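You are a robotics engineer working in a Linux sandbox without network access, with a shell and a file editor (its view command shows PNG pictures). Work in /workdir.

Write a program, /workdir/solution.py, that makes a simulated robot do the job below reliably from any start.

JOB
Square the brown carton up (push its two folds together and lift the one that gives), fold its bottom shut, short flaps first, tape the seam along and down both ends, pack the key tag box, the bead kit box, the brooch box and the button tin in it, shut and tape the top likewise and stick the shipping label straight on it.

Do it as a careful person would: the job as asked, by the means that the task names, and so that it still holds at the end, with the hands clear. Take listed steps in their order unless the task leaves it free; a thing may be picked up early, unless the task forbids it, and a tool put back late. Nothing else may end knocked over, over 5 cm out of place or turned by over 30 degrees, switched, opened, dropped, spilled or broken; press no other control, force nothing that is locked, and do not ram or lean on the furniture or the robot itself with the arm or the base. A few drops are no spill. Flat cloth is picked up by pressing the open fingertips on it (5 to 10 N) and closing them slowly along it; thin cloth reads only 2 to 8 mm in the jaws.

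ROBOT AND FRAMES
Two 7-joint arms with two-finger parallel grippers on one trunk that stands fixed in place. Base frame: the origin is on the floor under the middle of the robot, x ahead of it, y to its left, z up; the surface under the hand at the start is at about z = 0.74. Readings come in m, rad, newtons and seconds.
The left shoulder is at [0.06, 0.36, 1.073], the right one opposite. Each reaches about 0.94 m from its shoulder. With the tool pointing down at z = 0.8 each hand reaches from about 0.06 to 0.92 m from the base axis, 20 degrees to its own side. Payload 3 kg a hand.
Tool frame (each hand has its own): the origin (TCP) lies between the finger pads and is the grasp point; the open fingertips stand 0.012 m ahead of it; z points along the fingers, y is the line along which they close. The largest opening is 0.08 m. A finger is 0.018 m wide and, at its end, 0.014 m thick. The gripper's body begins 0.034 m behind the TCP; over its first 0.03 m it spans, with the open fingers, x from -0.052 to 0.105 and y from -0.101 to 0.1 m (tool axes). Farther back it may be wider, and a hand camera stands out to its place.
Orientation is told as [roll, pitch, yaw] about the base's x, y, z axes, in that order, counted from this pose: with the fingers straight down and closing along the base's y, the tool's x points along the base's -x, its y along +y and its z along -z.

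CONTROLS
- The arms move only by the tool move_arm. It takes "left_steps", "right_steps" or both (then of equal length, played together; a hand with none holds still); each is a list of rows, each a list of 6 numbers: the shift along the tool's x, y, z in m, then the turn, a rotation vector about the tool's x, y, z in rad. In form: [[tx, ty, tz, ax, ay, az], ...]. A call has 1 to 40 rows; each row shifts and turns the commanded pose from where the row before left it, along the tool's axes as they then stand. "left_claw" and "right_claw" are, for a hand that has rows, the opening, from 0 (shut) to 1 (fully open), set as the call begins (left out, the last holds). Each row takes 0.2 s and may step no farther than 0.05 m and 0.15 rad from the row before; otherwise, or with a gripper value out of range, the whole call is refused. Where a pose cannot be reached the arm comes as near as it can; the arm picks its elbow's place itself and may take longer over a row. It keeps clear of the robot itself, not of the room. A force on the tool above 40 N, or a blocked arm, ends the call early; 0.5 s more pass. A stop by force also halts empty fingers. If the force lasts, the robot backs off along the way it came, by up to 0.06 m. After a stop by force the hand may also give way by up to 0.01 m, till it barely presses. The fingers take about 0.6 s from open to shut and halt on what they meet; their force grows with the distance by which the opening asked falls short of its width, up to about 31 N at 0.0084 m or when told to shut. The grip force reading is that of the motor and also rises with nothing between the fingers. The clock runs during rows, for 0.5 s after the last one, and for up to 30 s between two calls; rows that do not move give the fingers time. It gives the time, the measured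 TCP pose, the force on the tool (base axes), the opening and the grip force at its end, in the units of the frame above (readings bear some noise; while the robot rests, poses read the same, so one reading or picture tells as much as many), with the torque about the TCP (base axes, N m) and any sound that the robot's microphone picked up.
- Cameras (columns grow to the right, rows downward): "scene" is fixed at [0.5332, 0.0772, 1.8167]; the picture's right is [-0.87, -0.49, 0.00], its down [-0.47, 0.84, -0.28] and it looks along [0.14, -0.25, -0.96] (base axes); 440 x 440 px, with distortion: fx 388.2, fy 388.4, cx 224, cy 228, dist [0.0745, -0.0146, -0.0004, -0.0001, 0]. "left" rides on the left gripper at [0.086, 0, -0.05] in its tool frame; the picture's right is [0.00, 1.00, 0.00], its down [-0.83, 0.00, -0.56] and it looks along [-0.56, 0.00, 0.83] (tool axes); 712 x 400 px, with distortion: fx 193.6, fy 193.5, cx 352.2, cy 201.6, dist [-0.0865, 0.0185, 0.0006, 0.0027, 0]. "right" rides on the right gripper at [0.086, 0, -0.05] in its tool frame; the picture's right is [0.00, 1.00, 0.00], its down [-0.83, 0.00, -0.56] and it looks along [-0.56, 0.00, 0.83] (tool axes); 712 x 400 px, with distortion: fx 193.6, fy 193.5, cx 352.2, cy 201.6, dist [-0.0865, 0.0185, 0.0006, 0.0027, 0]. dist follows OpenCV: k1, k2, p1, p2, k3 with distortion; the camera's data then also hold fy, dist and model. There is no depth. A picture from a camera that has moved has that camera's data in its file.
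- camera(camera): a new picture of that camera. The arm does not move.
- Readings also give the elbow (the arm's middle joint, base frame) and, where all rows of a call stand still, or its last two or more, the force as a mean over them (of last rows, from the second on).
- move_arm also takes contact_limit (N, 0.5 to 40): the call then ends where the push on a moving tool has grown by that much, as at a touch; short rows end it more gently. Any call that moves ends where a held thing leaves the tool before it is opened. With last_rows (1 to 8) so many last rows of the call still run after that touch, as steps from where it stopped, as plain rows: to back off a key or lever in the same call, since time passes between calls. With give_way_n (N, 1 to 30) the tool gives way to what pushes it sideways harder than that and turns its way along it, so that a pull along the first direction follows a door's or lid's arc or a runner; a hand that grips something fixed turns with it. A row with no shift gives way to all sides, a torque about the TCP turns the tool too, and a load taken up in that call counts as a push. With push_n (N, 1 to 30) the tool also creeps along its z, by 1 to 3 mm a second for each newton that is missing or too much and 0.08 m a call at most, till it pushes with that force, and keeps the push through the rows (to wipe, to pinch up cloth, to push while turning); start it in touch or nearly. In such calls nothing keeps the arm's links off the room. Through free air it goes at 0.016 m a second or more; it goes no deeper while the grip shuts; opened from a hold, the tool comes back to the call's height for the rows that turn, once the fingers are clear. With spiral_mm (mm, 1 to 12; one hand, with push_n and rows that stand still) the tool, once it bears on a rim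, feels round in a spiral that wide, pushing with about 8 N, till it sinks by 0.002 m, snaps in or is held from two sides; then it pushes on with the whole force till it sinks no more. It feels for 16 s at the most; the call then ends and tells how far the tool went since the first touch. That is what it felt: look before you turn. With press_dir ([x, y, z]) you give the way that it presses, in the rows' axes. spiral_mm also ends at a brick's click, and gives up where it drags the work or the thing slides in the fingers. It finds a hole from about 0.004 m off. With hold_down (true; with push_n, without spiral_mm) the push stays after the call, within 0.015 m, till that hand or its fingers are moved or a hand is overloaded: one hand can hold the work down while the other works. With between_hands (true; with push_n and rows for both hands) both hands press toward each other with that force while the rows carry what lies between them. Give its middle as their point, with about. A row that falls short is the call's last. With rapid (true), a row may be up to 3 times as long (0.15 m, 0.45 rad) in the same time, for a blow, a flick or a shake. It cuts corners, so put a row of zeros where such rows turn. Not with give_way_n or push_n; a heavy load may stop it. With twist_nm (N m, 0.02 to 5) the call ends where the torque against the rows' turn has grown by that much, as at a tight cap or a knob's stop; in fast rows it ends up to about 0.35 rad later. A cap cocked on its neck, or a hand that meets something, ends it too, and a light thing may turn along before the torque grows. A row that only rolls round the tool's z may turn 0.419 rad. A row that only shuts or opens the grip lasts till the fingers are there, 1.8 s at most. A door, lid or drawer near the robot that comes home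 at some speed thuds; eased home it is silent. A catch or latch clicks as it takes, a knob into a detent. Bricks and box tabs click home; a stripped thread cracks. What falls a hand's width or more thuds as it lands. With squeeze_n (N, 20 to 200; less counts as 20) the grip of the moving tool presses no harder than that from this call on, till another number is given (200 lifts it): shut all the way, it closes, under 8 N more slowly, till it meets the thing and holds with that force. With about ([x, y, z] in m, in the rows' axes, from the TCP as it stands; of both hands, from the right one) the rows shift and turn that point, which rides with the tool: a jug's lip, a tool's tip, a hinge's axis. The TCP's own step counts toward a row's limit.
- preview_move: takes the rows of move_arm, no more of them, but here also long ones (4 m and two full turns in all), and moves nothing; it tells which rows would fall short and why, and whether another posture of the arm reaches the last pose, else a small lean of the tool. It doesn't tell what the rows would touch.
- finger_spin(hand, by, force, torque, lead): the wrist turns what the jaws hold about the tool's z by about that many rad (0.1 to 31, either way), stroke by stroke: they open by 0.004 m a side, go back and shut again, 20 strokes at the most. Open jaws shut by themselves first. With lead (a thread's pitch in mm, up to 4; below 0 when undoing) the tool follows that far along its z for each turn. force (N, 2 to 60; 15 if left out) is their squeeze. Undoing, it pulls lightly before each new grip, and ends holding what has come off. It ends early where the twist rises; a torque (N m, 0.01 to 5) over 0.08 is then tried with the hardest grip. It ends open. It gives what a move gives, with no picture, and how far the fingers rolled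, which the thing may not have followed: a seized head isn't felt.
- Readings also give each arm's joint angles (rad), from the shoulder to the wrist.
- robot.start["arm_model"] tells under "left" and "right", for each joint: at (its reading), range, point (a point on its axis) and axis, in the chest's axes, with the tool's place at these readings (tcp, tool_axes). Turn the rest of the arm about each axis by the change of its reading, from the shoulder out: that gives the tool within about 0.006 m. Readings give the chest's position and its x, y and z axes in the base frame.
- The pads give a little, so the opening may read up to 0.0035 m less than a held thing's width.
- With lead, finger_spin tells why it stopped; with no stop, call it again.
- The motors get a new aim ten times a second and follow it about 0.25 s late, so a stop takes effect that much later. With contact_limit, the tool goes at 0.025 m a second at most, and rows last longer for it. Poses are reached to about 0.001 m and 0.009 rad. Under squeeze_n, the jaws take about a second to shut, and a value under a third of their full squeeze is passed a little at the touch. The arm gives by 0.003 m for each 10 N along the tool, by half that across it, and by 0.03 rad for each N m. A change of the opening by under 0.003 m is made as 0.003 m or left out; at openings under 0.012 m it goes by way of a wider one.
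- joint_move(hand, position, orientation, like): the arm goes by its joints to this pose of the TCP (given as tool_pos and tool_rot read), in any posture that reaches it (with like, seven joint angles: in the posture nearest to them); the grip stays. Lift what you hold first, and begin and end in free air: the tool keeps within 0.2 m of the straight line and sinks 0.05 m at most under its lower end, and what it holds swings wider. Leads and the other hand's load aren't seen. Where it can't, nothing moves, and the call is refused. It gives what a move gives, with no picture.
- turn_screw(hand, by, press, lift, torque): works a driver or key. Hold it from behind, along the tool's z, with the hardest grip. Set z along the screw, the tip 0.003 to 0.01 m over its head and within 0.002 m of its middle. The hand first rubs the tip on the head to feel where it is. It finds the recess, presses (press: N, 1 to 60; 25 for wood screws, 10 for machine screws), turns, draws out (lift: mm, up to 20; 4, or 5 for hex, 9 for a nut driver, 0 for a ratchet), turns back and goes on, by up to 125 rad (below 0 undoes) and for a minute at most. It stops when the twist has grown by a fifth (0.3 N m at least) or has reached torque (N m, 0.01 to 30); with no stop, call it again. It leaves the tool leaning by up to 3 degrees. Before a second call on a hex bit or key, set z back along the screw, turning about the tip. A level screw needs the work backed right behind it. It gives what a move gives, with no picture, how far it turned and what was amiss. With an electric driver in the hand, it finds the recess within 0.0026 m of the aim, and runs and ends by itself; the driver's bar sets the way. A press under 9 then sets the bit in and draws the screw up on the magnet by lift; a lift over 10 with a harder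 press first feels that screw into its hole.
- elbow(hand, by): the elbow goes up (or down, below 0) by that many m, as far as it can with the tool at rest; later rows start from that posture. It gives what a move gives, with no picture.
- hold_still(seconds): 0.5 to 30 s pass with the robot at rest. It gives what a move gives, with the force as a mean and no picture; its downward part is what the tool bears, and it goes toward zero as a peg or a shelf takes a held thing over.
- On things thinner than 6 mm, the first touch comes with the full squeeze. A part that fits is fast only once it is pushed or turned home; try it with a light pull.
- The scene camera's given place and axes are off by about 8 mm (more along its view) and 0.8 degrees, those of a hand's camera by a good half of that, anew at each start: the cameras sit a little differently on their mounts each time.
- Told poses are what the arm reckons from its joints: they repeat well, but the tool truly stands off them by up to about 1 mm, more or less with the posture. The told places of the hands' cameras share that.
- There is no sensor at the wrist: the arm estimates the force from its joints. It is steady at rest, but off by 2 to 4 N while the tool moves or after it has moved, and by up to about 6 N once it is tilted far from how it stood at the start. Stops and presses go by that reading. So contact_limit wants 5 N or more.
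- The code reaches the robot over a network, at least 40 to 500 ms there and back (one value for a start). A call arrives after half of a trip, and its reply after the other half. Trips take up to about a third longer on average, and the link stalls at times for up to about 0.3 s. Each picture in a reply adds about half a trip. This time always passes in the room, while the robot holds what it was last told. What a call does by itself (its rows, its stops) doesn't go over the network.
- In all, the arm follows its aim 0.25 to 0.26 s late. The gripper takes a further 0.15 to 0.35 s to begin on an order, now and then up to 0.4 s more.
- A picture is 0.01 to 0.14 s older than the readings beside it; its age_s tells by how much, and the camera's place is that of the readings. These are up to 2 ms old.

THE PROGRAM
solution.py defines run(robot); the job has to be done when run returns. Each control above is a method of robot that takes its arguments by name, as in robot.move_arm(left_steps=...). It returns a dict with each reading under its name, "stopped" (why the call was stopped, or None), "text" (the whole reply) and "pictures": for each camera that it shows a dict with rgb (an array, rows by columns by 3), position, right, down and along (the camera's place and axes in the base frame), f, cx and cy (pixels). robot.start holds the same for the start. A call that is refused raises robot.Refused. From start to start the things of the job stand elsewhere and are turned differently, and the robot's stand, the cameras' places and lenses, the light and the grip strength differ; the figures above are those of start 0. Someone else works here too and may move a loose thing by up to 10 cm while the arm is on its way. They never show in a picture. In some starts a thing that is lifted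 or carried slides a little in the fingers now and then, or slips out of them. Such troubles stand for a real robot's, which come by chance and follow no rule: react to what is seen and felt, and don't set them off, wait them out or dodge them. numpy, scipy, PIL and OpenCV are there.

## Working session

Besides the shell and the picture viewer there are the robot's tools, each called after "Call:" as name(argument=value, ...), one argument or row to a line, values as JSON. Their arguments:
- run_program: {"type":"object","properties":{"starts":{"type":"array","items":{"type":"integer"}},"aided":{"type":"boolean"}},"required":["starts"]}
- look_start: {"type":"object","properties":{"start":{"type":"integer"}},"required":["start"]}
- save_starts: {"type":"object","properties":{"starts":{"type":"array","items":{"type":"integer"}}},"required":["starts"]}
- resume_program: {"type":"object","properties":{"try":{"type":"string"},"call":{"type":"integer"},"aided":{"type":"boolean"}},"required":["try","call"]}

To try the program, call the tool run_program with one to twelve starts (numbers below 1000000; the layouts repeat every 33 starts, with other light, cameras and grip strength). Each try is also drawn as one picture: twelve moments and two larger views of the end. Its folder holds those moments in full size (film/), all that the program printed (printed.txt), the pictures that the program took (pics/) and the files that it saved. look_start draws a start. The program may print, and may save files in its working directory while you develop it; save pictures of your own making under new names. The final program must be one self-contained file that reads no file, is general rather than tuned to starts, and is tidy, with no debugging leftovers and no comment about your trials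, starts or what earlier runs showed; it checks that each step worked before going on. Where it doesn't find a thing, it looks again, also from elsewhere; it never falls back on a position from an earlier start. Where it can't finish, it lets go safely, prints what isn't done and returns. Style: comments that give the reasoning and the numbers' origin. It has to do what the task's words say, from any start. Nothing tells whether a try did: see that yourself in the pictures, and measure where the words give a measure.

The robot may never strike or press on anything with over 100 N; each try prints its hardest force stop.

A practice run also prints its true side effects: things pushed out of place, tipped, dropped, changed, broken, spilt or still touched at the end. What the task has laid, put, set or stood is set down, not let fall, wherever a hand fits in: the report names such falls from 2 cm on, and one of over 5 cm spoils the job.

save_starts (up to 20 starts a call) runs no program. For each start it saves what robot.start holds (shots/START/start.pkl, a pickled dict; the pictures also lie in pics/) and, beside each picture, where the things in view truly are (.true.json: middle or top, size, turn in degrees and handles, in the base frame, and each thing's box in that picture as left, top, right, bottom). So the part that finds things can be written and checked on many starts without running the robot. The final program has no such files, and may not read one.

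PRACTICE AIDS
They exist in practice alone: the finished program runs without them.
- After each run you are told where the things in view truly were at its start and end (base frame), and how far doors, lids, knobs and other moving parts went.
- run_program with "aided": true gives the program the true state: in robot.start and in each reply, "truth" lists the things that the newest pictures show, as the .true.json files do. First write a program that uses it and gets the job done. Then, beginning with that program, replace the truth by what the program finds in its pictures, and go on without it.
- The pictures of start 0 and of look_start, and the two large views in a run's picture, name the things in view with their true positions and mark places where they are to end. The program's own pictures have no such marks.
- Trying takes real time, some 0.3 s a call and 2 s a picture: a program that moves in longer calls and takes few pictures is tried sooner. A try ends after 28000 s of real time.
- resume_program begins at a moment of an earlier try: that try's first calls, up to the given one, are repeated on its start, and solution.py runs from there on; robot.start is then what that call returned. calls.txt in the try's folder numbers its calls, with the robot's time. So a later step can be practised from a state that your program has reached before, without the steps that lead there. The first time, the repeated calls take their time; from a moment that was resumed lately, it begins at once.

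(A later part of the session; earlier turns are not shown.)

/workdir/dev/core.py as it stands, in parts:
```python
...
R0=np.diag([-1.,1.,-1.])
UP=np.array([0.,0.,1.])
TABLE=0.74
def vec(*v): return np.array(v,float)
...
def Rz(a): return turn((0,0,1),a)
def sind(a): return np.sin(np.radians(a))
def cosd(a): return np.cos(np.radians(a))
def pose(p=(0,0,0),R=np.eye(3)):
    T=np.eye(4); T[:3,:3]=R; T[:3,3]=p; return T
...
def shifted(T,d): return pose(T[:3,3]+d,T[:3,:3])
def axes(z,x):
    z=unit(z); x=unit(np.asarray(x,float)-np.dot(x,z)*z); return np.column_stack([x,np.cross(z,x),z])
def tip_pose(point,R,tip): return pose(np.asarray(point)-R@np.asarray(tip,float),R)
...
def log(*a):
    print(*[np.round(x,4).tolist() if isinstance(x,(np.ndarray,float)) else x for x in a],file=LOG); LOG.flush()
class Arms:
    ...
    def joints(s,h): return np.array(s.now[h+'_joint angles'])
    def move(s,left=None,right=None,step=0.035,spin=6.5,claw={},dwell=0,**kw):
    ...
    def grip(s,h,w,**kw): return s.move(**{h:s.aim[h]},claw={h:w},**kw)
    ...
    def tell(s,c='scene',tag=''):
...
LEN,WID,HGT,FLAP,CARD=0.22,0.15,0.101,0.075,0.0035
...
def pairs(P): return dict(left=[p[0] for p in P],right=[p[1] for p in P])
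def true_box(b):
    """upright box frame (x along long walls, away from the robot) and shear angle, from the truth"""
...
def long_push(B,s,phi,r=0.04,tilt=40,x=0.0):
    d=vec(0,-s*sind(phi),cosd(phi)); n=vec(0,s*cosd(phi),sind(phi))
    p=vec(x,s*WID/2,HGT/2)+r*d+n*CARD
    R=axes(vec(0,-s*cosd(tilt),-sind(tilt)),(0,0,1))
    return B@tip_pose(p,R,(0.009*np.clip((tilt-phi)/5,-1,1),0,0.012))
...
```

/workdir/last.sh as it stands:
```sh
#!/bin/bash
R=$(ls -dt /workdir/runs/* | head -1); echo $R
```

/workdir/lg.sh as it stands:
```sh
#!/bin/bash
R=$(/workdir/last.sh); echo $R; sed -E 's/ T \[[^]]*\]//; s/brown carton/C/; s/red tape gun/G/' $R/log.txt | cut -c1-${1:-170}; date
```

```bash
cd /workdir && cat dev/e5.py dev/e6.py; cat > dev/e18.py <<'E'
def run(robot):
    b=Arms(robot); b.tell()
    B,th=true_box(b); log(B[:3,3],B[:3,0],th)
    def lp(a,s): return long_push(B,s,a,r=0.045,tilt=np.interp(a,(40,65),(60,40)))
    for seg in (range(45,81,5),(85,90),(95,),(100,)):
        b.move(**pairs([[lp(a,s) for s in (1,-1)] for a in seg]),step=0.012); b.tell()
    b.move(**pairs([[lp(a,s) for s in (1,-1)] for a in range(90,39,-10)]),step=0.012)
    b.move(left=shifted(b.aim['left'],vec(0,0.05,0.1)),right=shifted(b.aim['right'],vec(0,-0.05,0.1)),step=0.015); b.tell()
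    b.tell('right')
E
cat dev/core.py dev/e18.py > solution.py
```

```text
def run(robot):
    b=Arms(robot)
    t=b.truth['red tape gun']
    G=pose((*t['centre'][:2],TABLE+0.029),Rz(t['yaw']))
    H=pose((-0.05,-0.0165,0),R0)           # hand in gun frame
    ROLLER=vec(0.141,-0.050,0)
    def gun(P,lean,tr=vec(-1,0,0)):
        a=-UP*cosd(lean)-tr*sind(lean); s=-tr*cosd(lean)+UP*sind(lean)
        R=np.column_stack([a,s,np.cross(a,s)])
        return tip_pose(P,R,ROLLER)@H
    def show(tag):
        t=b.truth['red tape gun']
        if 'red tape gun' in b.fresh: log('   gun',tag,t['centre'],t['handles'],t['yaw'],t['tilt'], 'expected',(b.measured('right')@inv(H))[:3,3],'roller',at(b.measured('right')@inv(H),ROLLER))
        log(set(b.fresh)-{n for n in b.fresh if 'flap' in n or 'wall' in n or 'box' in n})
    b.move(right=shifted(G@H,UP*0.08),claw={'right':0.05})
    b.move(right=G@H,step=0.015)
    b.grip('right',0.0)
    b.move(right=shifted(G@H,UP*0.08),step=0.02)
    b.move(right=gun(vec(0.76,-0.2,0.88),70),step=0.03,spin=6)
    RL=Rx(-25)@Rz(-90)@R0
    b.move(left=pose((0.66,-0.11,0.85),RL),claw={'left':0.08})
    b.move(left=pose((0.66,-0.11,0.775),RL))
    b.move(left=pose((0.66,-0.11,0.757),RL),step=0.005)
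    b.move(right=gun(vec(0.75,-0.2,0.775),40),step=0.02,spin=5)
    b.move(right=gun(vec(0.75,-0.2,0.74),40),step=0.004,contact_limit=5)
    P=at(b.aim['right']@inv(H),ROLLER); z=P[2]-0.003
    b.move(right=gun(vec(0.75,-0.2,z),40),step=0.004)
    b.tell('left'); show('touch')
    for x in (0.73,0.70,0.66,0.63):
        b.move(right=gun(vec(x,-0.2,z),40),step=0.005); b.tell('left'); show(x)
    b.move(right=gun(vec(0.63,-0.2,z+0.02),40),step=0.005); b.tell('left'); show('lift')
    for l in (20,0,-15,-30):
        b.move(right=gun(vec(0.63,-0.2,z+0.02),l),step=0.02,spin=3); b.tell('left'); show(l)
    b.move(right=gun(vec(0.63,-0.2,z+0.06),-30),step=0.005); b.tell('left'); show('up')
    b.move(right=gun(vec(0.63,-0.2,z+0.10),10),step=0.01); b.tell('left'); show('up')
    b.tell('scene')
def run(robot):
    b=Arms(robot)
    H=pose((-0.05,-0.0165,0),R0)           # hand in gun frame
    ROLLER=vec(0.141,-0.050,0)
    def gun(P,lean,tr=vec(-1,0,0)):
        a=-UP*cosd(lean)-tr*sind(lean); s=-tr*cosd(lean)+UP*sind(lean)
        R=np.column_stack([a,s,np.cross(a,s)])
        return tip_pose(P,R,ROLLER)@H
    b.aim['right']=gun(vec(0.75,-0.2,0.775),40)
    b.move(right=gun(vec(0.75,-0.2,0.775),40))
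    for lean in (40,5,-33):
        b.move(right=gun(vec(0.72,-0.2,0.785),lean),step=0.02,spin=4)
        b.move(right=gun(vec(0.72,-0.2,0.766),lean),step=0.01)
        b.move(right=gun(vec(0.72,-0.2,0.756),lean),step=0.004,dwell=5)
        b.move(right=gun(vec(0.66,-0.2,0.756),lean),step=0.005); b.tell('left')
        b.move(right=gun(vec(0.66,-0.2,0.78),lean),step=0.005); b.tell('left')
```

Call:
resume_program(
  try="027_start4",
  call=163,
  aided=true,
)

```text
start 4: the program ran to its end; ended at 299 s after 13 calls; force stops 0; side effects: none; picture: runs/028_start4/film.png
truly, at the start (base frame, m): brown carton middle [0.578, -0.154, 0.742], turned -99.0 degrees; key tag box middle [0.502, 0.026, 0.754], turned -16.0 degrees; brown carton inside top [0.533, -0.147, 0.818], turned -99.0 degrees; bead kit box middle [0.46, 0.125, 0.757], turned -90.0 degrees; brooch box middle [0.652, 0.025, 0.756], turned 80.0 degrees; button tin middle [0.568, 0.123, 0.754], turned 123.0 degrees; shipping label middle [0.746, 0.017, 0.815], turned -105.0 degrees; brown carton back wall middle [0.554, -0.302, 0.751], turned to 178.0 degrees (shut 90.0, open 0.0); brown carton back top flap middle [0.642, -0.316, 0.751], turned to 0.0 degrees (shut 90.0, open 0.0); brown carton back bottom flap middle [0.467, -0.288, 0.751], turned to 0.0 degrees (shut 90.0, open 0.0); brown carton front top flap middle [0.665, -0.168, 0.742], turned to 0.0 degrees (shut 90.0, open 0.0); brown carton left wall middle [0.583, -0.119, 0.748], turned to 2.0 degrees (shut 90.0, open 0.0); brown carton front bottom flap middle [0.49, -0.14, 0.742], turned to 0.0 degrees (shut 90.0, open 0.0); brown carton left top flap middle [0.667, -0.132, 0.748], turned to 0.0 degrees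 (shut 90.0, open 0.0); label feeder middle [0.771, 0.01, 0.777], turned -105.0 degrees; red tape gun middle [0.596, -0.574, 0.769], turned 10.0 degrees
truly, at the end (base frame, m): brown carton middle [0.619, -0.075, 0.866], turned -177.0 degrees; key tag box middle [0.502, 0.026, 0.754], turned -16.0 degrees; brown carton inside top [0.622, -0.151, 0.911], turned -177.0 degrees; bead kit box middle [0.46, 0.125, 0.757], turned -90.0 degrees; brooch box middle [0.652, 0.025, 0.756], turned 80.0 degrees; button tin middle [0.568, 0.123, 0.754], turned 123.0 degrees; shipping label middle [0.746, 0.017, 0.815], turned -105.0 degrees; brown carton front bottom flap middle [0.62, -0.103, 0.943], turned to 47.8 degrees (shut 90.0, open 0.0); brown carton back bottom flap middle [0.618, -0.2, 0.943], turned to 48.2 degrees (shut 90.0, open 0.0); brown carton back wall middle [0.619, -0.228, 0.866], turned to 92.6 degrees (shut 90.0, open 0.0); brown carton left bottom flap middle [0.693, -0.147, 0.913], turned to 89.9 degrees (shut 90.0, open 0.0); brown carton right bottom flap middle [0.545, -0.157, 0.914], turned to 89.1 degrees (shut 90.0, open 0.0); brown carton right wall middle [0.507, -0.157, 0.866], turned to 87.4 degrees (shut 90.0, open 0.0); brown carton back top flap middle [0.619, -0.227, 0.778], turned to 1.5 degrees (shut 90.0, open 0.0); brown carton front top flap middle [0.619, -0.076, 0.778], turned to 1.5 degrees (shut 90.0, open 0.0); brown carton right top flap middle [0.508, -0.157, 0.782], turned to 0.8 degrees (shut 90.0, open 0.0)
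truly, parts that move: brown carton back wall turns from 90 (shut) to 0 (open) degrees: 178 at the start, 92.5 to 178 on the way, 92.6 at the end; brown carton back top flap turns from 90 (shut) to 0 (open) degrees: 0 at the start, 0 to 1.5 on the way, 1.5 at the end; brown carton back bottom flap turns from 90 (shut) to 0 (open) degrees: 0 at the start, -14.3 to 90.3 on the way, 48.2 at the end; brown carton front top flap turns from 90 (shut) to 0 (open) degrees: 0 at the start, 0 to 1.7 on the way, 1.5 at the end; brown carton left wall turns from 90 (shut) to 0 (open) degrees: 2 at the start, 2 to 87.5 on the way, 87.4 at the end; brown carton front bottom flap turns from 90 (shut) to 0 (open) degrees: 0 at the start, -13.9 to 90.3 on the way, 47.8 at the end; brown carton left top flap turns from 90 (shut) to 0 (open) degrees: 0 at the start, 0 to 0.1 on the way, 0.1 at the end; brown carton right bottom flap turns from 90 (shut) to 0 (open) degrees: 57.8 at the start, 57.8 to 146.1 on the way, 89.1 at the end
```

```bash
cd /workdir && ./lg.sh
```

```text
/workdir/runs/028_start4
  TRUTH#1  babo=41 bato=1 bawa=93 C [0.619, -0.076, 0.866] yaw -176.0 tilt 90 frbo=40 frto=1 lebo=90 lewa=87 ribo=88 riwa=87
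[0.6205, -0.153, 0.866] [0.999, 0.0454, -0.0] 88.4789
#2 t292 L [0.6187, -0.1189, 0.9423] err [-0.2, -0.6, -0.1] 0.3 F [-2.6, 5.0, 8.1] w 0.0799 0.1
#2 t292 R [0.6213, -0.1874, 0.9426] err [-0.8, 0.3, 0.2] 0.1 F [-0.6, -3.7, 5.3] w 0.0799 0.1
  TRUTH#3  babo=79 bato=1 bawa=93 C [0.619, -0.074, 0.866] yaw -177.0 tilt 90 frbo=80 frto=2 lebo=90 lewa=87 ribo=89 riwa=87
#4 t293 L [0.6165, -0.1233, 0.9354] err [-2.5, -3.7, 0.8] 0.3 F [-1.5, 0.2, 7.7] w 0.0799 0.1
#4 t293 R [0.6214, -0.183, 0.9347] err [-0.6, 3.4, 0.1] 0.1 F [-0.3, 1.4, 5.8] w 0.0799 0.0
  TRUTH#5  babo=89 bato=1 bawa=92 C [0.619, -0.075, 0.866] yaw -177.0 tilt 90 frbo=87 frto=1 lebo=90 lewa=88 ribo=90 riwa=88
#6 t294 L [0.6171, -0.124, 0.9327] err [-1.9, -4.2, 2.0] 0.4 F [-2.3, -0.4, 10.5] w 0.0799 0.1
#6 t294 R [0.6211, -0.1829, 0.9335] err [-0.9, 3.3, 2.8] 0.1 F [-0.8, 1.4, 11.4] w 0.0799 0.0
  TRUTH#7  babo=90 bato=1 bawa=92 C [0.619, -0.075, 0.866] yaw -177.0 tilt 90 frbo=90 frto=1 lebo=90 lewa=88 ribo=90 riwa=88
#8 t295 L [0.6173, -0.1232, 0.9326] err [-1.7, -3.6, 5.9] 0.6 F [-2.6, -0.6, 15.4] w 0.0799 0.0
#8 t295 R [0.6215, -0.1833, 0.9334] err [-0.5, 3.1, 6.7] 0.3 F [-1.0, 1.9, 21.9] w 0.0799 0.1
  TRUTH#9  babo=90 bato=1 bawa=92 C [0.619, -0.075, 0.866] yaw -177.0 tilt 90 frbo=90 frto=1 lebo=90 lewa=88 ribo=90 riwa=88
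#10 t297 L [0.6155, -0.0942, 0.9567] err [-2.2, -3.7, -2.4] 0.4 F [-0.5, 0.2, 1.6] w 0.0799 0.1
#10 t297 R [0.6219, -0.2127, 0.9561] err [-1.4, 2.8, -3.0] 0.6 F [-1.8, -0.4, -1.2] w 0.0799 0.0
#11 t299 L [0.6161, -0.0429, 1.0549] err [-1.6, -2.4, -4.2] 0.3 F [-0.2, -1.0, 0.0] w 0.0799 0.0
#11 t299 R [0.6226, -0.2635, 1.0555] err [-0.7, 2.0, -3.6] 0.4 F [-1.1, 0.4, -0.9] w 0.0799 0.0
  TRUTH#12  babo=48 bato=2 bawa=93 C [0.619, -0.075, 0.866] yaw -177.0 tilt 90 frbo=48 frto=2 lebo=90 lewa=87 ribo=89 riwa=87
  TRUTH#13  babo=48 bato=2 bawa=93 C [0.619, -0.075, 0.866] yaw -177.0 tilt 90 frbo=48 frto=2 lebo=90 ribo=89 rito=1 riwa=87
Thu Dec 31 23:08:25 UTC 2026
```

```bash
cd /workdir && cat >> dev/core.py <<'E'
GUN_GRIP=pose((-0.05,-0.0165,0),R0); ROLLER=vec(0.141,-0.050,0); RR=0.012
def gun_at(B,x,z,lean,y=0.0):
    """hand pose for the roller's axis at (x, z) of the box frame"""
    a=vec(sind(lean),0,-cosd(lean)); s=vec(cosd(lean),0,sind(lean))
    return B@tip_pose(vec(x,y,z),np.column_stack([a,s,np.cross(a,s)]),ROLLER)@GUN_GRIP
TOP=HGT/2+CARD; END=LEN/2+CARD
def hold_both(B,x,z,lean=40,yaw=-20):
    R=Rz(yaw)@axes(vec(sind(lean),0,-cosd(lean)),(0,0,1))
    return B@tip_pose(vec(x,0,TOP+z),R,(-0.009,0,0.012))
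E
cat > dev/e19.py <<'E'
def run(robot):
    b=Arms(robot)
    b.move(right=pose((0.55,-0.45,1.05),R0),left=pose((0.45,0.1,1.1),Rz(-100)@R0)); b.tell(); b.tell('right')
    B,th=true_box(b); log(B[:3,3],B[:3,0],th)
    t=b.truth['red tape gun']
    G=pose((*t['centre'][:2],TABLE+0.029),Rz(t['yaw'])); H=GUN_GRIP
    b.move(right=shifted(G@H,UP*0.08),claw={'right':0.05})
    b.move(right=G@H,step=0.015)
    b.grip('right',0.0)
    b.move(right=shifted(G@H,UP*0.2),step=0.02)
    b.move(left=[pose((0.45,0.0,1.1),Rz(-170)@R0),hold_both(B,-0.06,0.08)],claw={'left':0.08}); log(b.joints('left'))
    b.move(left=hold_both(B,-0.06,-0.003),step=0.008); b.tell('left')
    b.move(right=[gun_at(B,END+0.05,0.05,30,y=-0.15),gun_at(B,END+0.04,0.03,0)],step=0.03); log(b.joints('right'))
    b.move(right=gun_at(B,END+RR+0.005,TOP-0.06,0),step=0.02); b.tell('left')
    b.move(right=gun_at(B,END+RR-0.003,TOP-0.06,0),step=0.003); b.tell('left')
    b.move(right=gun_at(B,END+RR-0.003,TOP-0.03,0),step=0.005); b.tell('left')
    b.move(right=gun_at(B,END+RR-0.003,TOP,0),step=0.005); b.tell('left')
    b.move(right=[gun_at(B,END+(RR-0.003)*cosd(a),TOP+(RR-0.003)*sind(a),a/9) for a in range(10,91,10)],step=0.005); b.tell('left')
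    b.move(right=gun_at(B,END-0.04,TOP+RR-0.003,15),step=0.005); b.tell('left')
    b.move(right=gun_at(B,END-0.07,TOP+RR-0.003,15),step=0.005); b.tell('left'); b.tell('scene'); b.tell('right')
E
cat dev/core.py dev/e19.py > solution.py
```

```text
(no output)
```

Call:
resume_program(
  try="028_start4",
  call=174,
  aided=true,
)

```text
start 4: the program crashed; ended at 302 s after 1 calls; force stops 0; side effects: none; picture: runs/029_start4/film.png
truly, at the start (base frame, m): brown carton middle [0.578, -0.154, 0.742], turned -99.0 degrees; key tag box middle [0.502, 0.026, 0.754], turned -16.0 degrees; brown carton inside top [0.533, -0.147, 0.818], turned -99.0 degrees; bead kit box middle [0.46, 0.125, 0.757], turned -90.0 degrees; brooch box middle [0.652, 0.025, 0.756], turned 80.0 degrees; button tin middle [0.568, 0.123, 0.754], turned 123.0 degrees; shipping label middle [0.746, 0.017, 0.815], turned -105.0 degrees; brown carton back wall middle [0.554, -0.302, 0.751], turned to 178.0 degrees (shut 90.0, open 0.0); brown carton back top flap middle [0.642, -0.316, 0.751], turned to 0.0 degrees (shut 90.0, open 0.0); brown carton back bottom flap middle [0.467, -0.288, 0.751], turned to 0.0 degrees (shut 90.0, open 0.0); brown carton front top flap middle [0.665, -0.168, 0.742], turned to 0.0 degrees (shut 90.0, open 0.0); brown carton left wall middle [0.583, -0.119, 0.748], turned to 2.0 degrees (shut 90.0, open 0.0); brown carton front bottom flap middle [0.49, -0.14, 0.742], turned to 0.0 degrees (shut 90.0, open 0.0); brown carton left top flap middle [0.667, -0.132, 0.748], turned to 0.0 degrees (shut 90.0, open 0.0); label feeder middle [0.771, 0.01, 0.777], turned -105.0 degrees; red tape gun middle [0.596, -0.574, 0.769], turned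 10.0 degrees
truly, at the end (base frame, m): brown carton middle [0.619, -0.075, 0.866], turned -177.0 degrees; key tag box middle [0.502, 0.026, 0.754], turned -16.0 degrees; brown carton inside top [0.622, -0.151, 0.911], turned -177.0 degrees; bead kit box middle [0.46, 0.125, 0.757], turned -90.0 degrees; brooch box middle [0.652, 0.025, 0.756], turned 80.0 degrees; button tin middle [0.568, 0.123, 0.754], turned 123.0 degrees; shipping label middle [0.746, 0.017, 0.815], turned -105.0 degrees; brown carton front bottom flap middle [0.62, -0.103, 0.943], turned to 47.8 degrees (shut 90.0, open 0.0); brown carton back bottom flap middle [0.618, -0.2, 0.943], turned to 48.2 degrees (shut 90.0, open 0.0); brown carton back wall middle [0.619, -0.228, 0.866], turned to 92.6 degrees (shut 90.0, open 0.0); brown carton right bottom flap middle [0.545, -0.157, 0.914], turned to 89.1 degrees (shut 90.0, open 0.0); brown carton left bottom flap middle [0.693, -0.147, 0.913], turned to 89.9 degrees (shut 90.0, open 0.0); brown carton right wall middle [0.507, -0.157, 0.866], turned to 87.4 degrees (shut 90.0, open 0.0); brown carton left wall middle [0.731, -0.147, 0.866], turned to 87.4 degrees (shut 90.0, open 0.0); brown carton back top flap middle [0.619, -0.227, 0.778], turned to 1.5 degrees (shut 90.0, open 0.0); brown carton front top flap middle [0.619, -0.076, 0.778], turned to 1.5 degrees (shut 90.0, open 0.0)
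truly, parts that move: brown carton back wall turns from 90 (shut) to 0 (open) degrees: 178 at the start, 92.5 to 178 on the way, 92.6 at the end; brown carton back top flap turns from 90 (shut) to 0 (open) degrees: 0 at the start, 0 to 1.5 on the way, 1.5 at the end; brown carton back bottom flap turns from 90 (shut) to 0 (open) degrees: 0 at the start, 0 to 90.3 on the way, 48.2 at the end; brown carton front top flap turns from 90 (shut) to 0 (open) degrees: 0 at the start, 0 to 1.7 on the way, 1.5 at the end; brown carton left wall turns from 90 (shut) to 0 (open) degrees: 2 at the start, 2 to 87.5 on the way, 87.4 at the end; brown carton front bottom flap turns from 90 (shut) to 0 (open) degrees: 0 at the start, 0 to 90.3 on the way, 47.8 at the end; brown carton left top flap turns from 90 (shut) to 0 (open) degrees: 0 at the start, 0 to 0 on the way, 0 at the end; brown carton left bottom flap turns from 90 (shut) to 0 (open) degrees: 89.9 at the start, 89.9 to 90.3 on the way, 89.9 at the end
Traceback (most recent call last):
  File "solution.py", line 156, in run
    b.move(right=pose((0.55,-0.45,1.05),R0),left=pose((0.45,0.1,1.1),Rz(-100)@R0)); b.tell(); b.tell('right')
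    ~~~~~~^^^^^^^^^^^^^^^^^^^^^^^^^^^^^^^^^^^^^^^^^^^^^^^^^^^^^^^^^^^^^^^^^^^^^^^^
  File "solution.py", line 70, in move
    if s.strict: raise RuntimeError('short')
                 ^^^^^^^^^^^^^^^^^^^^^^^^^^^
RuntimeError: short
```

```bash
cd /workdir && ./lg.sh
```

```text
/workdir/runs/029_start4
   !! SHORT left [1.833, 1.122, -1.721, 1.974, 1.578, 1.431, 2.072] [0.5796, -0.0099, 1.0647] [0.45, 0.1, 1.1] 130.8669
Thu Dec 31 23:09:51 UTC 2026
```

```bash
cd /workdir; ls; ls dev; cat dev/core.py; cat dev/e19.py
```

```text
dev
kt.py
last.sh
lg.sh
mont.py
pics
runs
shots
solution.py
start0
t1.py
t2.py
tab.py
tmp
v.py
cam.py
core.py
e1.py
e10.py
e11.py
e12.py
e13.py
e14.py
e15.py
e16.py
e17.py
e18.py
e19.py
e2.py
e3.py
e4.py
e5.py
e6.py
e7.py
e8.py
e9.py
kin.py
lib0.py
import numpy as np, cv2, pickle, json
from scipy.spatial.transform import Rotation as Rot
from PIL import Image
HANDS=('left','right')
R0=np.diag([-1.,1.,-1.])
UP=np.array([0.,0.,1.])
TABLE=0.74
def vec(*v): return np.array(v,float)
def unit(v): return np.asarray(v,float)/np.linalg.norm(v)
def turn(axis,deg): return Rot.from_rotvec(unit(axis)*np.radians(deg)).as_matrix()
def Rx(a): return turn((1,0,0),a)
def Ry(a): return turn((0,1,0),a)
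def Rz(a): return turn((0,0,1),a)
def sind(a): return np.sin(np.radians(a))
def cosd(a): return np.cos(np.radians(a))
def pose(p=(0,0,0),R=np.eye(3)):
    T=np.eye(4); T[:3,:3]=R; T[:3,3]=p; return T
def inv(T): return pose(-T[:3,:3].T@T[:3,3],T[:3,:3].T)
def at(T,p): return np.asarray(p,float)@T[:3,:3].T+T[:3,3]
def shifted(T,d): return pose(T[:3,3]+d,T[:3,:3])
def axes(z,x):
    z=unit(z); x=unit(np.asarray(x,float)-np.dot(x,z)*z); return np.column_stack([x,np.cross(z,x),z])
def tip_pose(point,R,tip): return pose(np.asarray(point)-R@np.asarray(tip,float),R)
def about(point,axis,deg):
    R=turn(axis,deg); return pose(point-R@point,R)
def angle_between(A,B): return np.degrees(Rot.from_matrix(A[:3,:3].T@B[:3,:3]).magnitude())
def blend(A,B,s):
    rv=Rot.from_matrix(A[:3,:3].T@B[:3,:3]).as_rotvec()
    return pose(A[:3,3]+s*(B[:3,3]-A[:3,3]),A[:3,:3]@Rot.from_rotvec(rv*s).as_matrix())
LOG=open('log.txt','w')
def log(*a):
    print(*[np.round(x,4).tolist() if isinstance(x,(np.ndarray,float)) else x for x in a],file=LOG); LOG.flush()
class Arms:
    def __init__(s,robot):
        s.robot=robot; s.now=robot.start; s.aim={h:s.measured(h) for h in HANDS}; s.calls=0; s.truth={}; s.strict=True
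        s.note(robot.start)
    def note(s,r):
        for t in r.get('truth') or []: s.truth[t['name'].replace('brown carton ','')]=t
    def measured(s,h):
        return pose(s.now[h+'_tool_pos'],Rot.from_euler('xyz',s.now[h+'_tool_rot']).as_matrix()@R0)
    def force(s,h): return np.array(s.now[h+'_contact_force'])
    def width(s,h): return s.now[h+'_width']
    def joints(s,h): return np.array(s.now[h+'_joint angles'])
    def move(s,left=None,right=None,step=0.035,spin=6.5,claw={},dwell=0,**kw):
        paths={h:([p] if isinstance(p,np.ndarray) else list(p)) for h,p in zip(HANDS,(left,right)) if p is not None}
        dense={h:[s.aim[h]] for h in paths}
        for k in range(len(next(iter(paths.values())))):
            n=1
            for h in paths:
                A,B=dense[h][-1],paths[h][k]
                n=max(n,int(np.ceil(np.linalg.norm(A[:3,3]-B[:3,3])/step-1e-6)),int(np.ceil(angle_between(A,B)/spin-1e-6)))
            for h in paths:
                A=dense[h][-1]; dense[h]+=[blend(A,paths[h][k],(i+1)/n) for i in range(n)]
        for h in dense: dense[h]+=[dense[h][-1]]*dwell
        N=len(next(iter(dense.values())))-1
        for i in range(0,N,40):
            args=dict(kw)
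            for h,d in dense.items():
                rows=[]
                for A,B in zip(d[i:i+40],d[i+1:i+41]):
                    D=inv(A)@B; rows.append([float(x) for x in (*D[:3,3],*Rot.from_matrix(D[:3,:3]).as_rotvec())])
                args[h+'_steps']=rows
                if h in claw and i==0: args[h+'_claw']=float(np.clip(claw[h]/0.08,0,1))
            s.now=s.robot.move_arm(**args); s.calls+=1
            for h,d in dense.items():
                M=s.measured(h); E=d[min(i+40,N)]
                off=np.linalg.norm(M[:3,3]-E[:3,3])>0.006+np.linalg.norm(s.force(h))/1500 or angle_between(M,E)>3.5
                if off and not s.now['stopped']:
                    s.now['stopped']='short'; log('   !! SHORT',h,s.joints(h),M[:3,3],E[:3,3],angle_between(M,E))
                    if s.strict: raise RuntimeError('short')
                s.aim[h]=M if s.now['stopped'] else E
            if s.now['stopped']: break
        extra=[l for l in s.now['text'].split('\n') if not l.startswith(('time_s','left','right','chest','stops so far'))]
        for h in dense:
            M=s.measured(h)
            log('#%d t%.0f'%(s.calls,s.now['time_s']),h[0].upper(),M[:3,3],'err',np.round((M[:3,3]-dense[h][-1][:3,3])*1000,1),'%.1f'%angle_between(M,dense[h][-1]),'F',s.force(h),'T',s.now[h+'_torque'],'w',s.width(h),s.now[h+'_gripper_force'])
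        if extra: log('   >>',' | '.join(extra)[:300])
        if s.strict and s.now['stopped'] and 'contact_limit' not in kw: raise RuntimeError('stopped')
        return s.now['stopped']
    def jump(s,h,T,like=None):
        kw={} if like is None else {'like':[float(x) for x in like]}
        s.now=s.robot.joint_move(hand=h,position=[float(x) for x in T[:3,3]],orientation=[float(x) for x in Rot.from_matrix(T[:3,:3]@R0).as_euler('xyz')],**kw); s.calls+=1
        s.aim[h]=T; M=s.measured(h)
        log('#%d t%.0f jump'%(s.calls,s.now['time_s']),h,M[:3,3],'err',np.round((M[:3,3]-T[:3,3])*1000,1),'%.1f'%angle_between(M,T),s.joints(h),s.now['stopped'])
    def grip(s,h,w,**kw): return s.move(**{h:s.aim[h]},claw={h:w},**kw)
    def wait(s,t): s.now=s.robot.hold_still(seconds=t); s.calls+=1
    def look(s,c):
        r=s.robot.camera(camera=c); s.calls+=1; s.note(r); s.fresh=[t['name'].replace('brown carton ','') for t in r.get('truth') or []]
        return r['pictures'][c]
    def tell(s,c='scene',tag=''):
        s.look(c); T=s.truth
        out=[]
        for n in s.fresh:
            t=T[n]
            if 'now' in t: out.append('%s=%.0f'%(''.join(w[:2] for w in n.split()[:2]),t['now']))
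        for n in ('brown carton','red tape gun'):
            if n in s.fresh: out.append('%s %s yaw %s tilt %s'%(n,T[n]['centre'],T[n]['yaw'],T[n]['tilt']))
        log('  TRUTH#%d'%s.calls,tag,' '.join(sorted(out)))
LEN,WID,HGT,FLAP,CARD=0.22,0.15,0.101,0.075,0.0035
def side_hand(B,s,along,tilt,gap,z=0.0,cam=1):
    # s=+1: hand on the box's +y wall
    zt=vec(0,-s*cosd(tilt),-sind(tilt)); xt=cam*vec(0,-s*sind(tilt),cosd(tilt))
    e=1 if tilt>0 else -1
    return B@tip_pose(vec(along,s*(WID/2+CARD+gap),z+0.009*e),axes(zt,xt),(0.009*e*cam,0,0.012))
def flap_grip(B,s,th,splay=0,along=0,back=0):
    d=vec(0,s*sind(splay),cosd(splay))
    hinge=vec(s*WID/2*cosd(th)+along,s*(WID/2*sind(th)+CARD/2),HGT/2)
    return B@pose(hinge+(0.055+back)*d,axes(-d,(-1,0,0)))
def pairs(P): return dict(left=[p[0] for p in P],right=[p[1] for p in P])
def true_box(b):
    """upright box frame (x along long walls, away from the robot) and shear angle, from the truth"""
    T=b.truth; f=np.array(T['brown carton']['centre']); k=np.array(T['back wall']['centre'])
    u=np.array(T['back wall']['pivot'])-k; u[2]=0; u=unit(u)*np.sign(u[0])
    v=np.cross(UP,u); d=f-k
    if d@v<0: d=-d
    c=(f+k)/2
    return pose(c,np.column_stack([u,v,UP])),np.degrees(np.arctan2(d@v-CARD,d@u))

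def wall_hands(B,th,gap,u=0.05,tilt=22,z=0.0):
    d=vec(cosd(th),sind(th)-1,0)*WID/2
    return side_hand(B@pose(d),1,u,tilt,gap,z),side_hand(B@pose(-d),-1,-u,tilt,gap,z)
def short_push(B,e,phi,r=0.045,lean=15,y=0.0):
    """right hand, shut, closing along x, camera to +y; pushes the short flap at the end e*x to phi"""
    d=vec(-e*sind(phi),0,cosd(phi)); n=vec(e*cosd(phi),0,sind(phi))
    p=vec(e*LEN/2,y,HGT/2-CARD)+r*d+n*CARD/2
    R=axes(vec(0,sind(lean),-cosd(lean)),(0,1,0))
    side=e*0.014*np.clip((90-phi)/5,-1,1)
    return B@tip_pose(p+vec(side,0,0),R,(-0.009,0,0.012))
def long_push(B,s,phi,r=0.04,tilt=40,x=0.0):
    d=vec(0,-s*sind(phi),cosd(phi)); n=vec(0,s*cosd(phi),sind(phi))
    p=vec(x,s*WID/2,HGT/2)+r*d+n*CARD
    R=axes(vec(0,-s*cosd(tilt),-sind(tilt)),(0,0,1))
    return B@tip_pose(p,R,(0.009*np.clip((tilt-phi)/5,-1,1),0,0.012))
def edge_push(B,e,phi,press=0.004,lean=20,y=0.008):
    """fingertip on the top edge of the short flap"""
    d=vec(-e*sind(phi),0,cosd(phi)); n=vec(e*cosd(phi),0,sind(phi))
    p=vec(e*(LEN/2+CARD/2),y,HGT/2-CARD)+(FLAP+0.001-press)*d+n*CARD/2*min(1,phi/10)
    R=axes(vec(0,sind(lean),-cosd(lean)),(0,1,0))
    return B@tip_pose(p,R,(-0.009,0,0.012))
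def fix_posture(b,h):
    q=b.joints(h)
    if abs(q[0])>1.6 or abs(q[2])>1.6:
        q[0]-=np.pi*np.sign(q[0]); q[2]-=np.pi*np.sign(q[2]); q[1]=-q[1]
        b.jump(h,b.aim[h],like=q)
GUN_GRIP=pose((-0.05,-0.0165,0),R0); ROLLER=vec(0.141,-0.050,0); RR=0.012
def gun_at(B,x,z,lean,y=0.0):
    """hand pose for the roller's axis at (x, z) of the box frame"""
    a=vec(sind(lean),0,-cosd(lean)); s=vec(cosd(lean),0,sind(lean))
    return B@tip_pose(vec(x,y,z),np.column_stack([a,s,np.cross(a,s)]),ROLLER)@GUN_GRIP
TOP=HGT/2+CARD; END=LEN/2+CARD
def hold_both(B,x,z,lean=40,yaw=-20):
    R=Rz(yaw)@axes(vec(sind(lean),0,-cosd(lean)),(0,0,1))
    return B@tip_pose(vec(x,0,TOP+z),R,(-0.009,0,0.012))
def run(robot):
    b=Arms(robot)
    b.move(right=pose((0.55,-0.45,1.05),R0),left=pose((0.45,0.1,1.1),Rz(-100)@R0)); b.tell(); b.tell('right')
    B,th=true_box(b); log(B[:3,3],B[:3,0],th)
    t=b.truth['red tape gun']
    G=pose((*t['centre'][:2],TABLE+0.029),Rz(t['yaw'])); H=GUN_GRIP
    b.move(right=shifted(G@H,UP*0.08),claw={'right':0.05})
    b.move(right=G@H,step=0.015)
    b.grip('right',0.0)
    b.move(right=shifted(G@H,UP*0.2),step=0.02)
    b.move(left=[pose((0.45,0.0,1.1),Rz(-170)@R0),hold_both(B,-0.06,0.08)],claw={'left':0.08}); log(b.joints('left'))
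    b.move(left=hold_both(B,-0.06,-0.003),step=0.008); b.tell('left')
    b.move(right=[gun_at(B,END+0.05,0.05,30,y=-0.15),gun_at(B,END+0.04,0.03,0)],step=0.03); log(b.joints('right'))
    b.move(right=gun_at(B,END+RR+0.005,TOP-0.06,0),step=0.02); b.tell('left')
    b.move(right=gun_at(B,END+RR-0.003,TOP-0.06,0),step=0.003); b.tell('left')
    b.move(right=gun_at(B,END+RR-0.003,TOP-0.03,0),step=0.005); b.tell('left')
    b.move(right=gun_at(B,END+RR-0.003,TOP,0),step=0.005); b.tell('left')
    b.move(right=[gun_at(B,END+(RR-0.003)*cosd(a),TOP+(RR-0.003)*sind(a),a/9) for a in range(10,91,10)],step=0.005); b.tell('left')
    b.move(right=gun_at(B,END-0.04,TOP+RR-0.003,15),step=0.005); b.tell('left')
    b.move(right=gun_at(B,END-0.07,TOP+RR-0.003,15),step=0.005); b.tell('left'); b.tell('scene'); b.tell('right')
```

```bash
cd /workdir; python - <<'E'
s=open('dev/e19.py').read()
s=s.replace("""b.move(right=pose((0.55,-0.45,1.05),R0),left=pose((0.45,0.1,1.1),Rz(-100)@R0)); b.tell(); b.tell('right')""",
"""b.move(right=pose((0.55,-0.45,1.05),R0),left=pose((0.5,0.15,1.1),R0))
    b.move(left=pose((0.45,0.1,1.1),Rz(-100)@R0)); b.tell(); b.tell('right')""")
open('dev/e19.py','w').write(s)
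E
cat dev/core.py dev/e19.py > solution.py; ls runs | tail -5; cat lg.sh last.sh v.py
```

```text
025_start4
026_start4
027_start4
028_start4
029_start4
#!/bin/bash
R=$(/workdir/last.sh); echo $R; sed -E 's/ T \[[^]]*\]//; s/brown carton/C/; s/red tape gun/G/' $R/log.txt | cut -c1-${1:-170}; date
#!/bin/bash
R=$(ls -dt /workdir/runs/* | head -1); echo $R
import sys, numpy as np
from PIL import Image, ImageDraw
# usage: v.py out cols scale file[:x0,y0,x1,y1][:r180] ...
out,cols,scale=sys.argv[1],int(sys.argv[2]),float(sys.argv[3])
ims=[]
for f in sys.argv[4:]:
    p=f.split(':'); im=Image.open(p[0]).convert('RGB')
    for q in p[1:]:
        if q[0]=='r': im=im.rotate(int(q[1:]),expand=True)
        else: im=im.crop(tuple(map(int,q.split(','))))
    im=im.resize((int(im.width*scale),int(im.height*scale)),Image.LANCZOS)
    ImageDraw.Draw(im).text((3,3),p[0].split('/')[-1],fill='yellow')
    ims.append(im)
w=max(i.width for i in ims);h=max(i.height for i in ims)
o=Image.new('RGB',(w*cols,h*((len(ims)+cols-1)//cols)))
for k,i in enumerate(ims): o.paste(i,(w*(k%cols),h*(k//cols)))
o.save(out)
```

Call:
resume_program(
  try="028_start4",
  call=174,
  aided=true,
)

```text
start 4: the program ran to its end; ended at 344 s after 28 calls; force stops 0; side effects: order carton back bottom is still touched; order carton front bottom is still touched; order tape gun is still touched; picture: runs/030_start4/film.png
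truly, at the start (base frame, m): brown carton middle [0.578, -0.154, 0.742], turned -99.0 degrees; key tag box middle [0.502, 0.026, 0.754], turned -16.0 degrees; brown carton inside top [0.533, -0.147, 0.818], turned -99.0 degrees; bead kit box middle [0.46, 0.125, 0.757], turned -90.0 degrees; brooch box middle [0.652, 0.025, 0.756], turned 80.0 degrees; button tin middle [0.568, 0.123, 0.754], turned 123.0 degrees; shipping label middle [0.746, 0.017, 0.815], turned -105.0 degrees; brown carton back wall middle [0.554, -0.302, 0.751], turned to 178.0 degrees (shut 90.0, open 0.0); brown carton back top flap middle [0.642, -0.316, 0.751], turned to 0.0 degrees (shut 90.0, open 0.0); brown carton back bottom flap middle [0.467, -0.288, 0.751], turned to 0.0 degrees (shut 90.0, open 0.0); brown carton front top flap middle [0.665, -0.168, 0.742], turned to 0.0 degrees (shut 90.0, open 0.0); brown carton left wall middle [0.583, -0.119, 0.748], turned to 2.0 degrees (shut 90.0, open 0.0); brown carton front bottom flap middle [0.49, -0.14, 0.742], turned to 0.0 degrees (shut 90.0, open 0.0); brown carton left top flap middle [0.667, -0.132, 0.748], turned to 0.0 degrees (shut 90.0, open 0.0); label feeder middle [0.771, 0.01, 0.777], turned -105.0 degrees; red tape gun middle [0.596, -0.574, 0.769], turned 10.0 degrees
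truly, at the end (base frame, m): brown carton middle [0.618, -0.069, 0.866], turned -177.0 degrees; key tag box middle [0.502, 0.026, 0.754], turned -16.0 degrees; brown carton inside top [0.622, -0.146, 0.911], turned -177.0 degrees; bead kit box middle [0.46, 0.125, 0.757], turned -90.0 degrees; brooch box middle [0.652, 0.025, 0.756], turned 80.0 degrees; button tin middle [0.568, 0.123, 0.754], turned 123.0 degrees; shipping label middle [0.746, 0.017, 0.815], turned -105.0 degrees; brown carton right bottom flap middle [0.545, -0.151, 0.913], turned to 89.5 degrees (shut 90.0, open 0.0); brown carton back bottom flap middle [0.617, -0.185, 0.923], turned to 81.5 degrees (shut 90.0, open 0.0); red tape gun middle [0.672, -0.123, 1.082], turned 63.0 degrees; brown carton front bottom flap middle [0.62, -0.107, 0.921], turned to 84.5 degrees (shut 90.0, open 0.0); brown carton back wall middle [0.619, -0.223, 0.866], turned to 92.6 degrees (shut 90.0, open 0.0); brown carton left bottom flap middle [0.692, -0.141, 0.913], turned to 89.9 degrees (shut 90.0, open 0.0); brown carton front top flap middle [0.618, -0.073, 0.778], turned to 5.2 degrees (shut 90.0, open 0.0); label feeder middle [0.771, 0.01, 0.777], turned -105.0 degrees; leaflet middle [0.923, -0.301, 0.873], turned -85.0 degrees
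truly, parts that move: brown carton back wall turns from 90 (shut) to 0 (open) degrees: 178 at the start, 92.6 to 178 on the way, 92.6 at the end; brown carton back top flap turns from 90 (shut) to 0 (open) degrees: 0 at the start, -1.6 to 1.5 on the way, -1.2 at the end; brown carton back bottom flap turns from 90 (shut) to 0 (open) degrees: 0 at the start, 0 to 81.5 on the way, 81.5 at the end; brown carton front top flap turns from 90 (shut) to 0 (open) degrees: 0 at the start, 0 to 5.2 on the way, 5.2 at the end; brown carton left wall turns from 90 (shut) to 0 (open) degrees: 2 at the start, 2 to 2 on the way, 2 at the end; brown carton front bottom flap turns from 90 (shut) to 0 (open) degrees: 0 at the start, 0 to 84.5 on the way, 84.5 at the end; brown carton left top flap turns from 90 (shut) to 0 (open) degrees: 0 at the start, 0 to 0 on the way, 0 at the end; brown carton left bottom flap turns from 90 (shut) to 0 (open) degrees: 89.9 at the start, 89.9 to 89.9 on the way, 89.9 at the end
```

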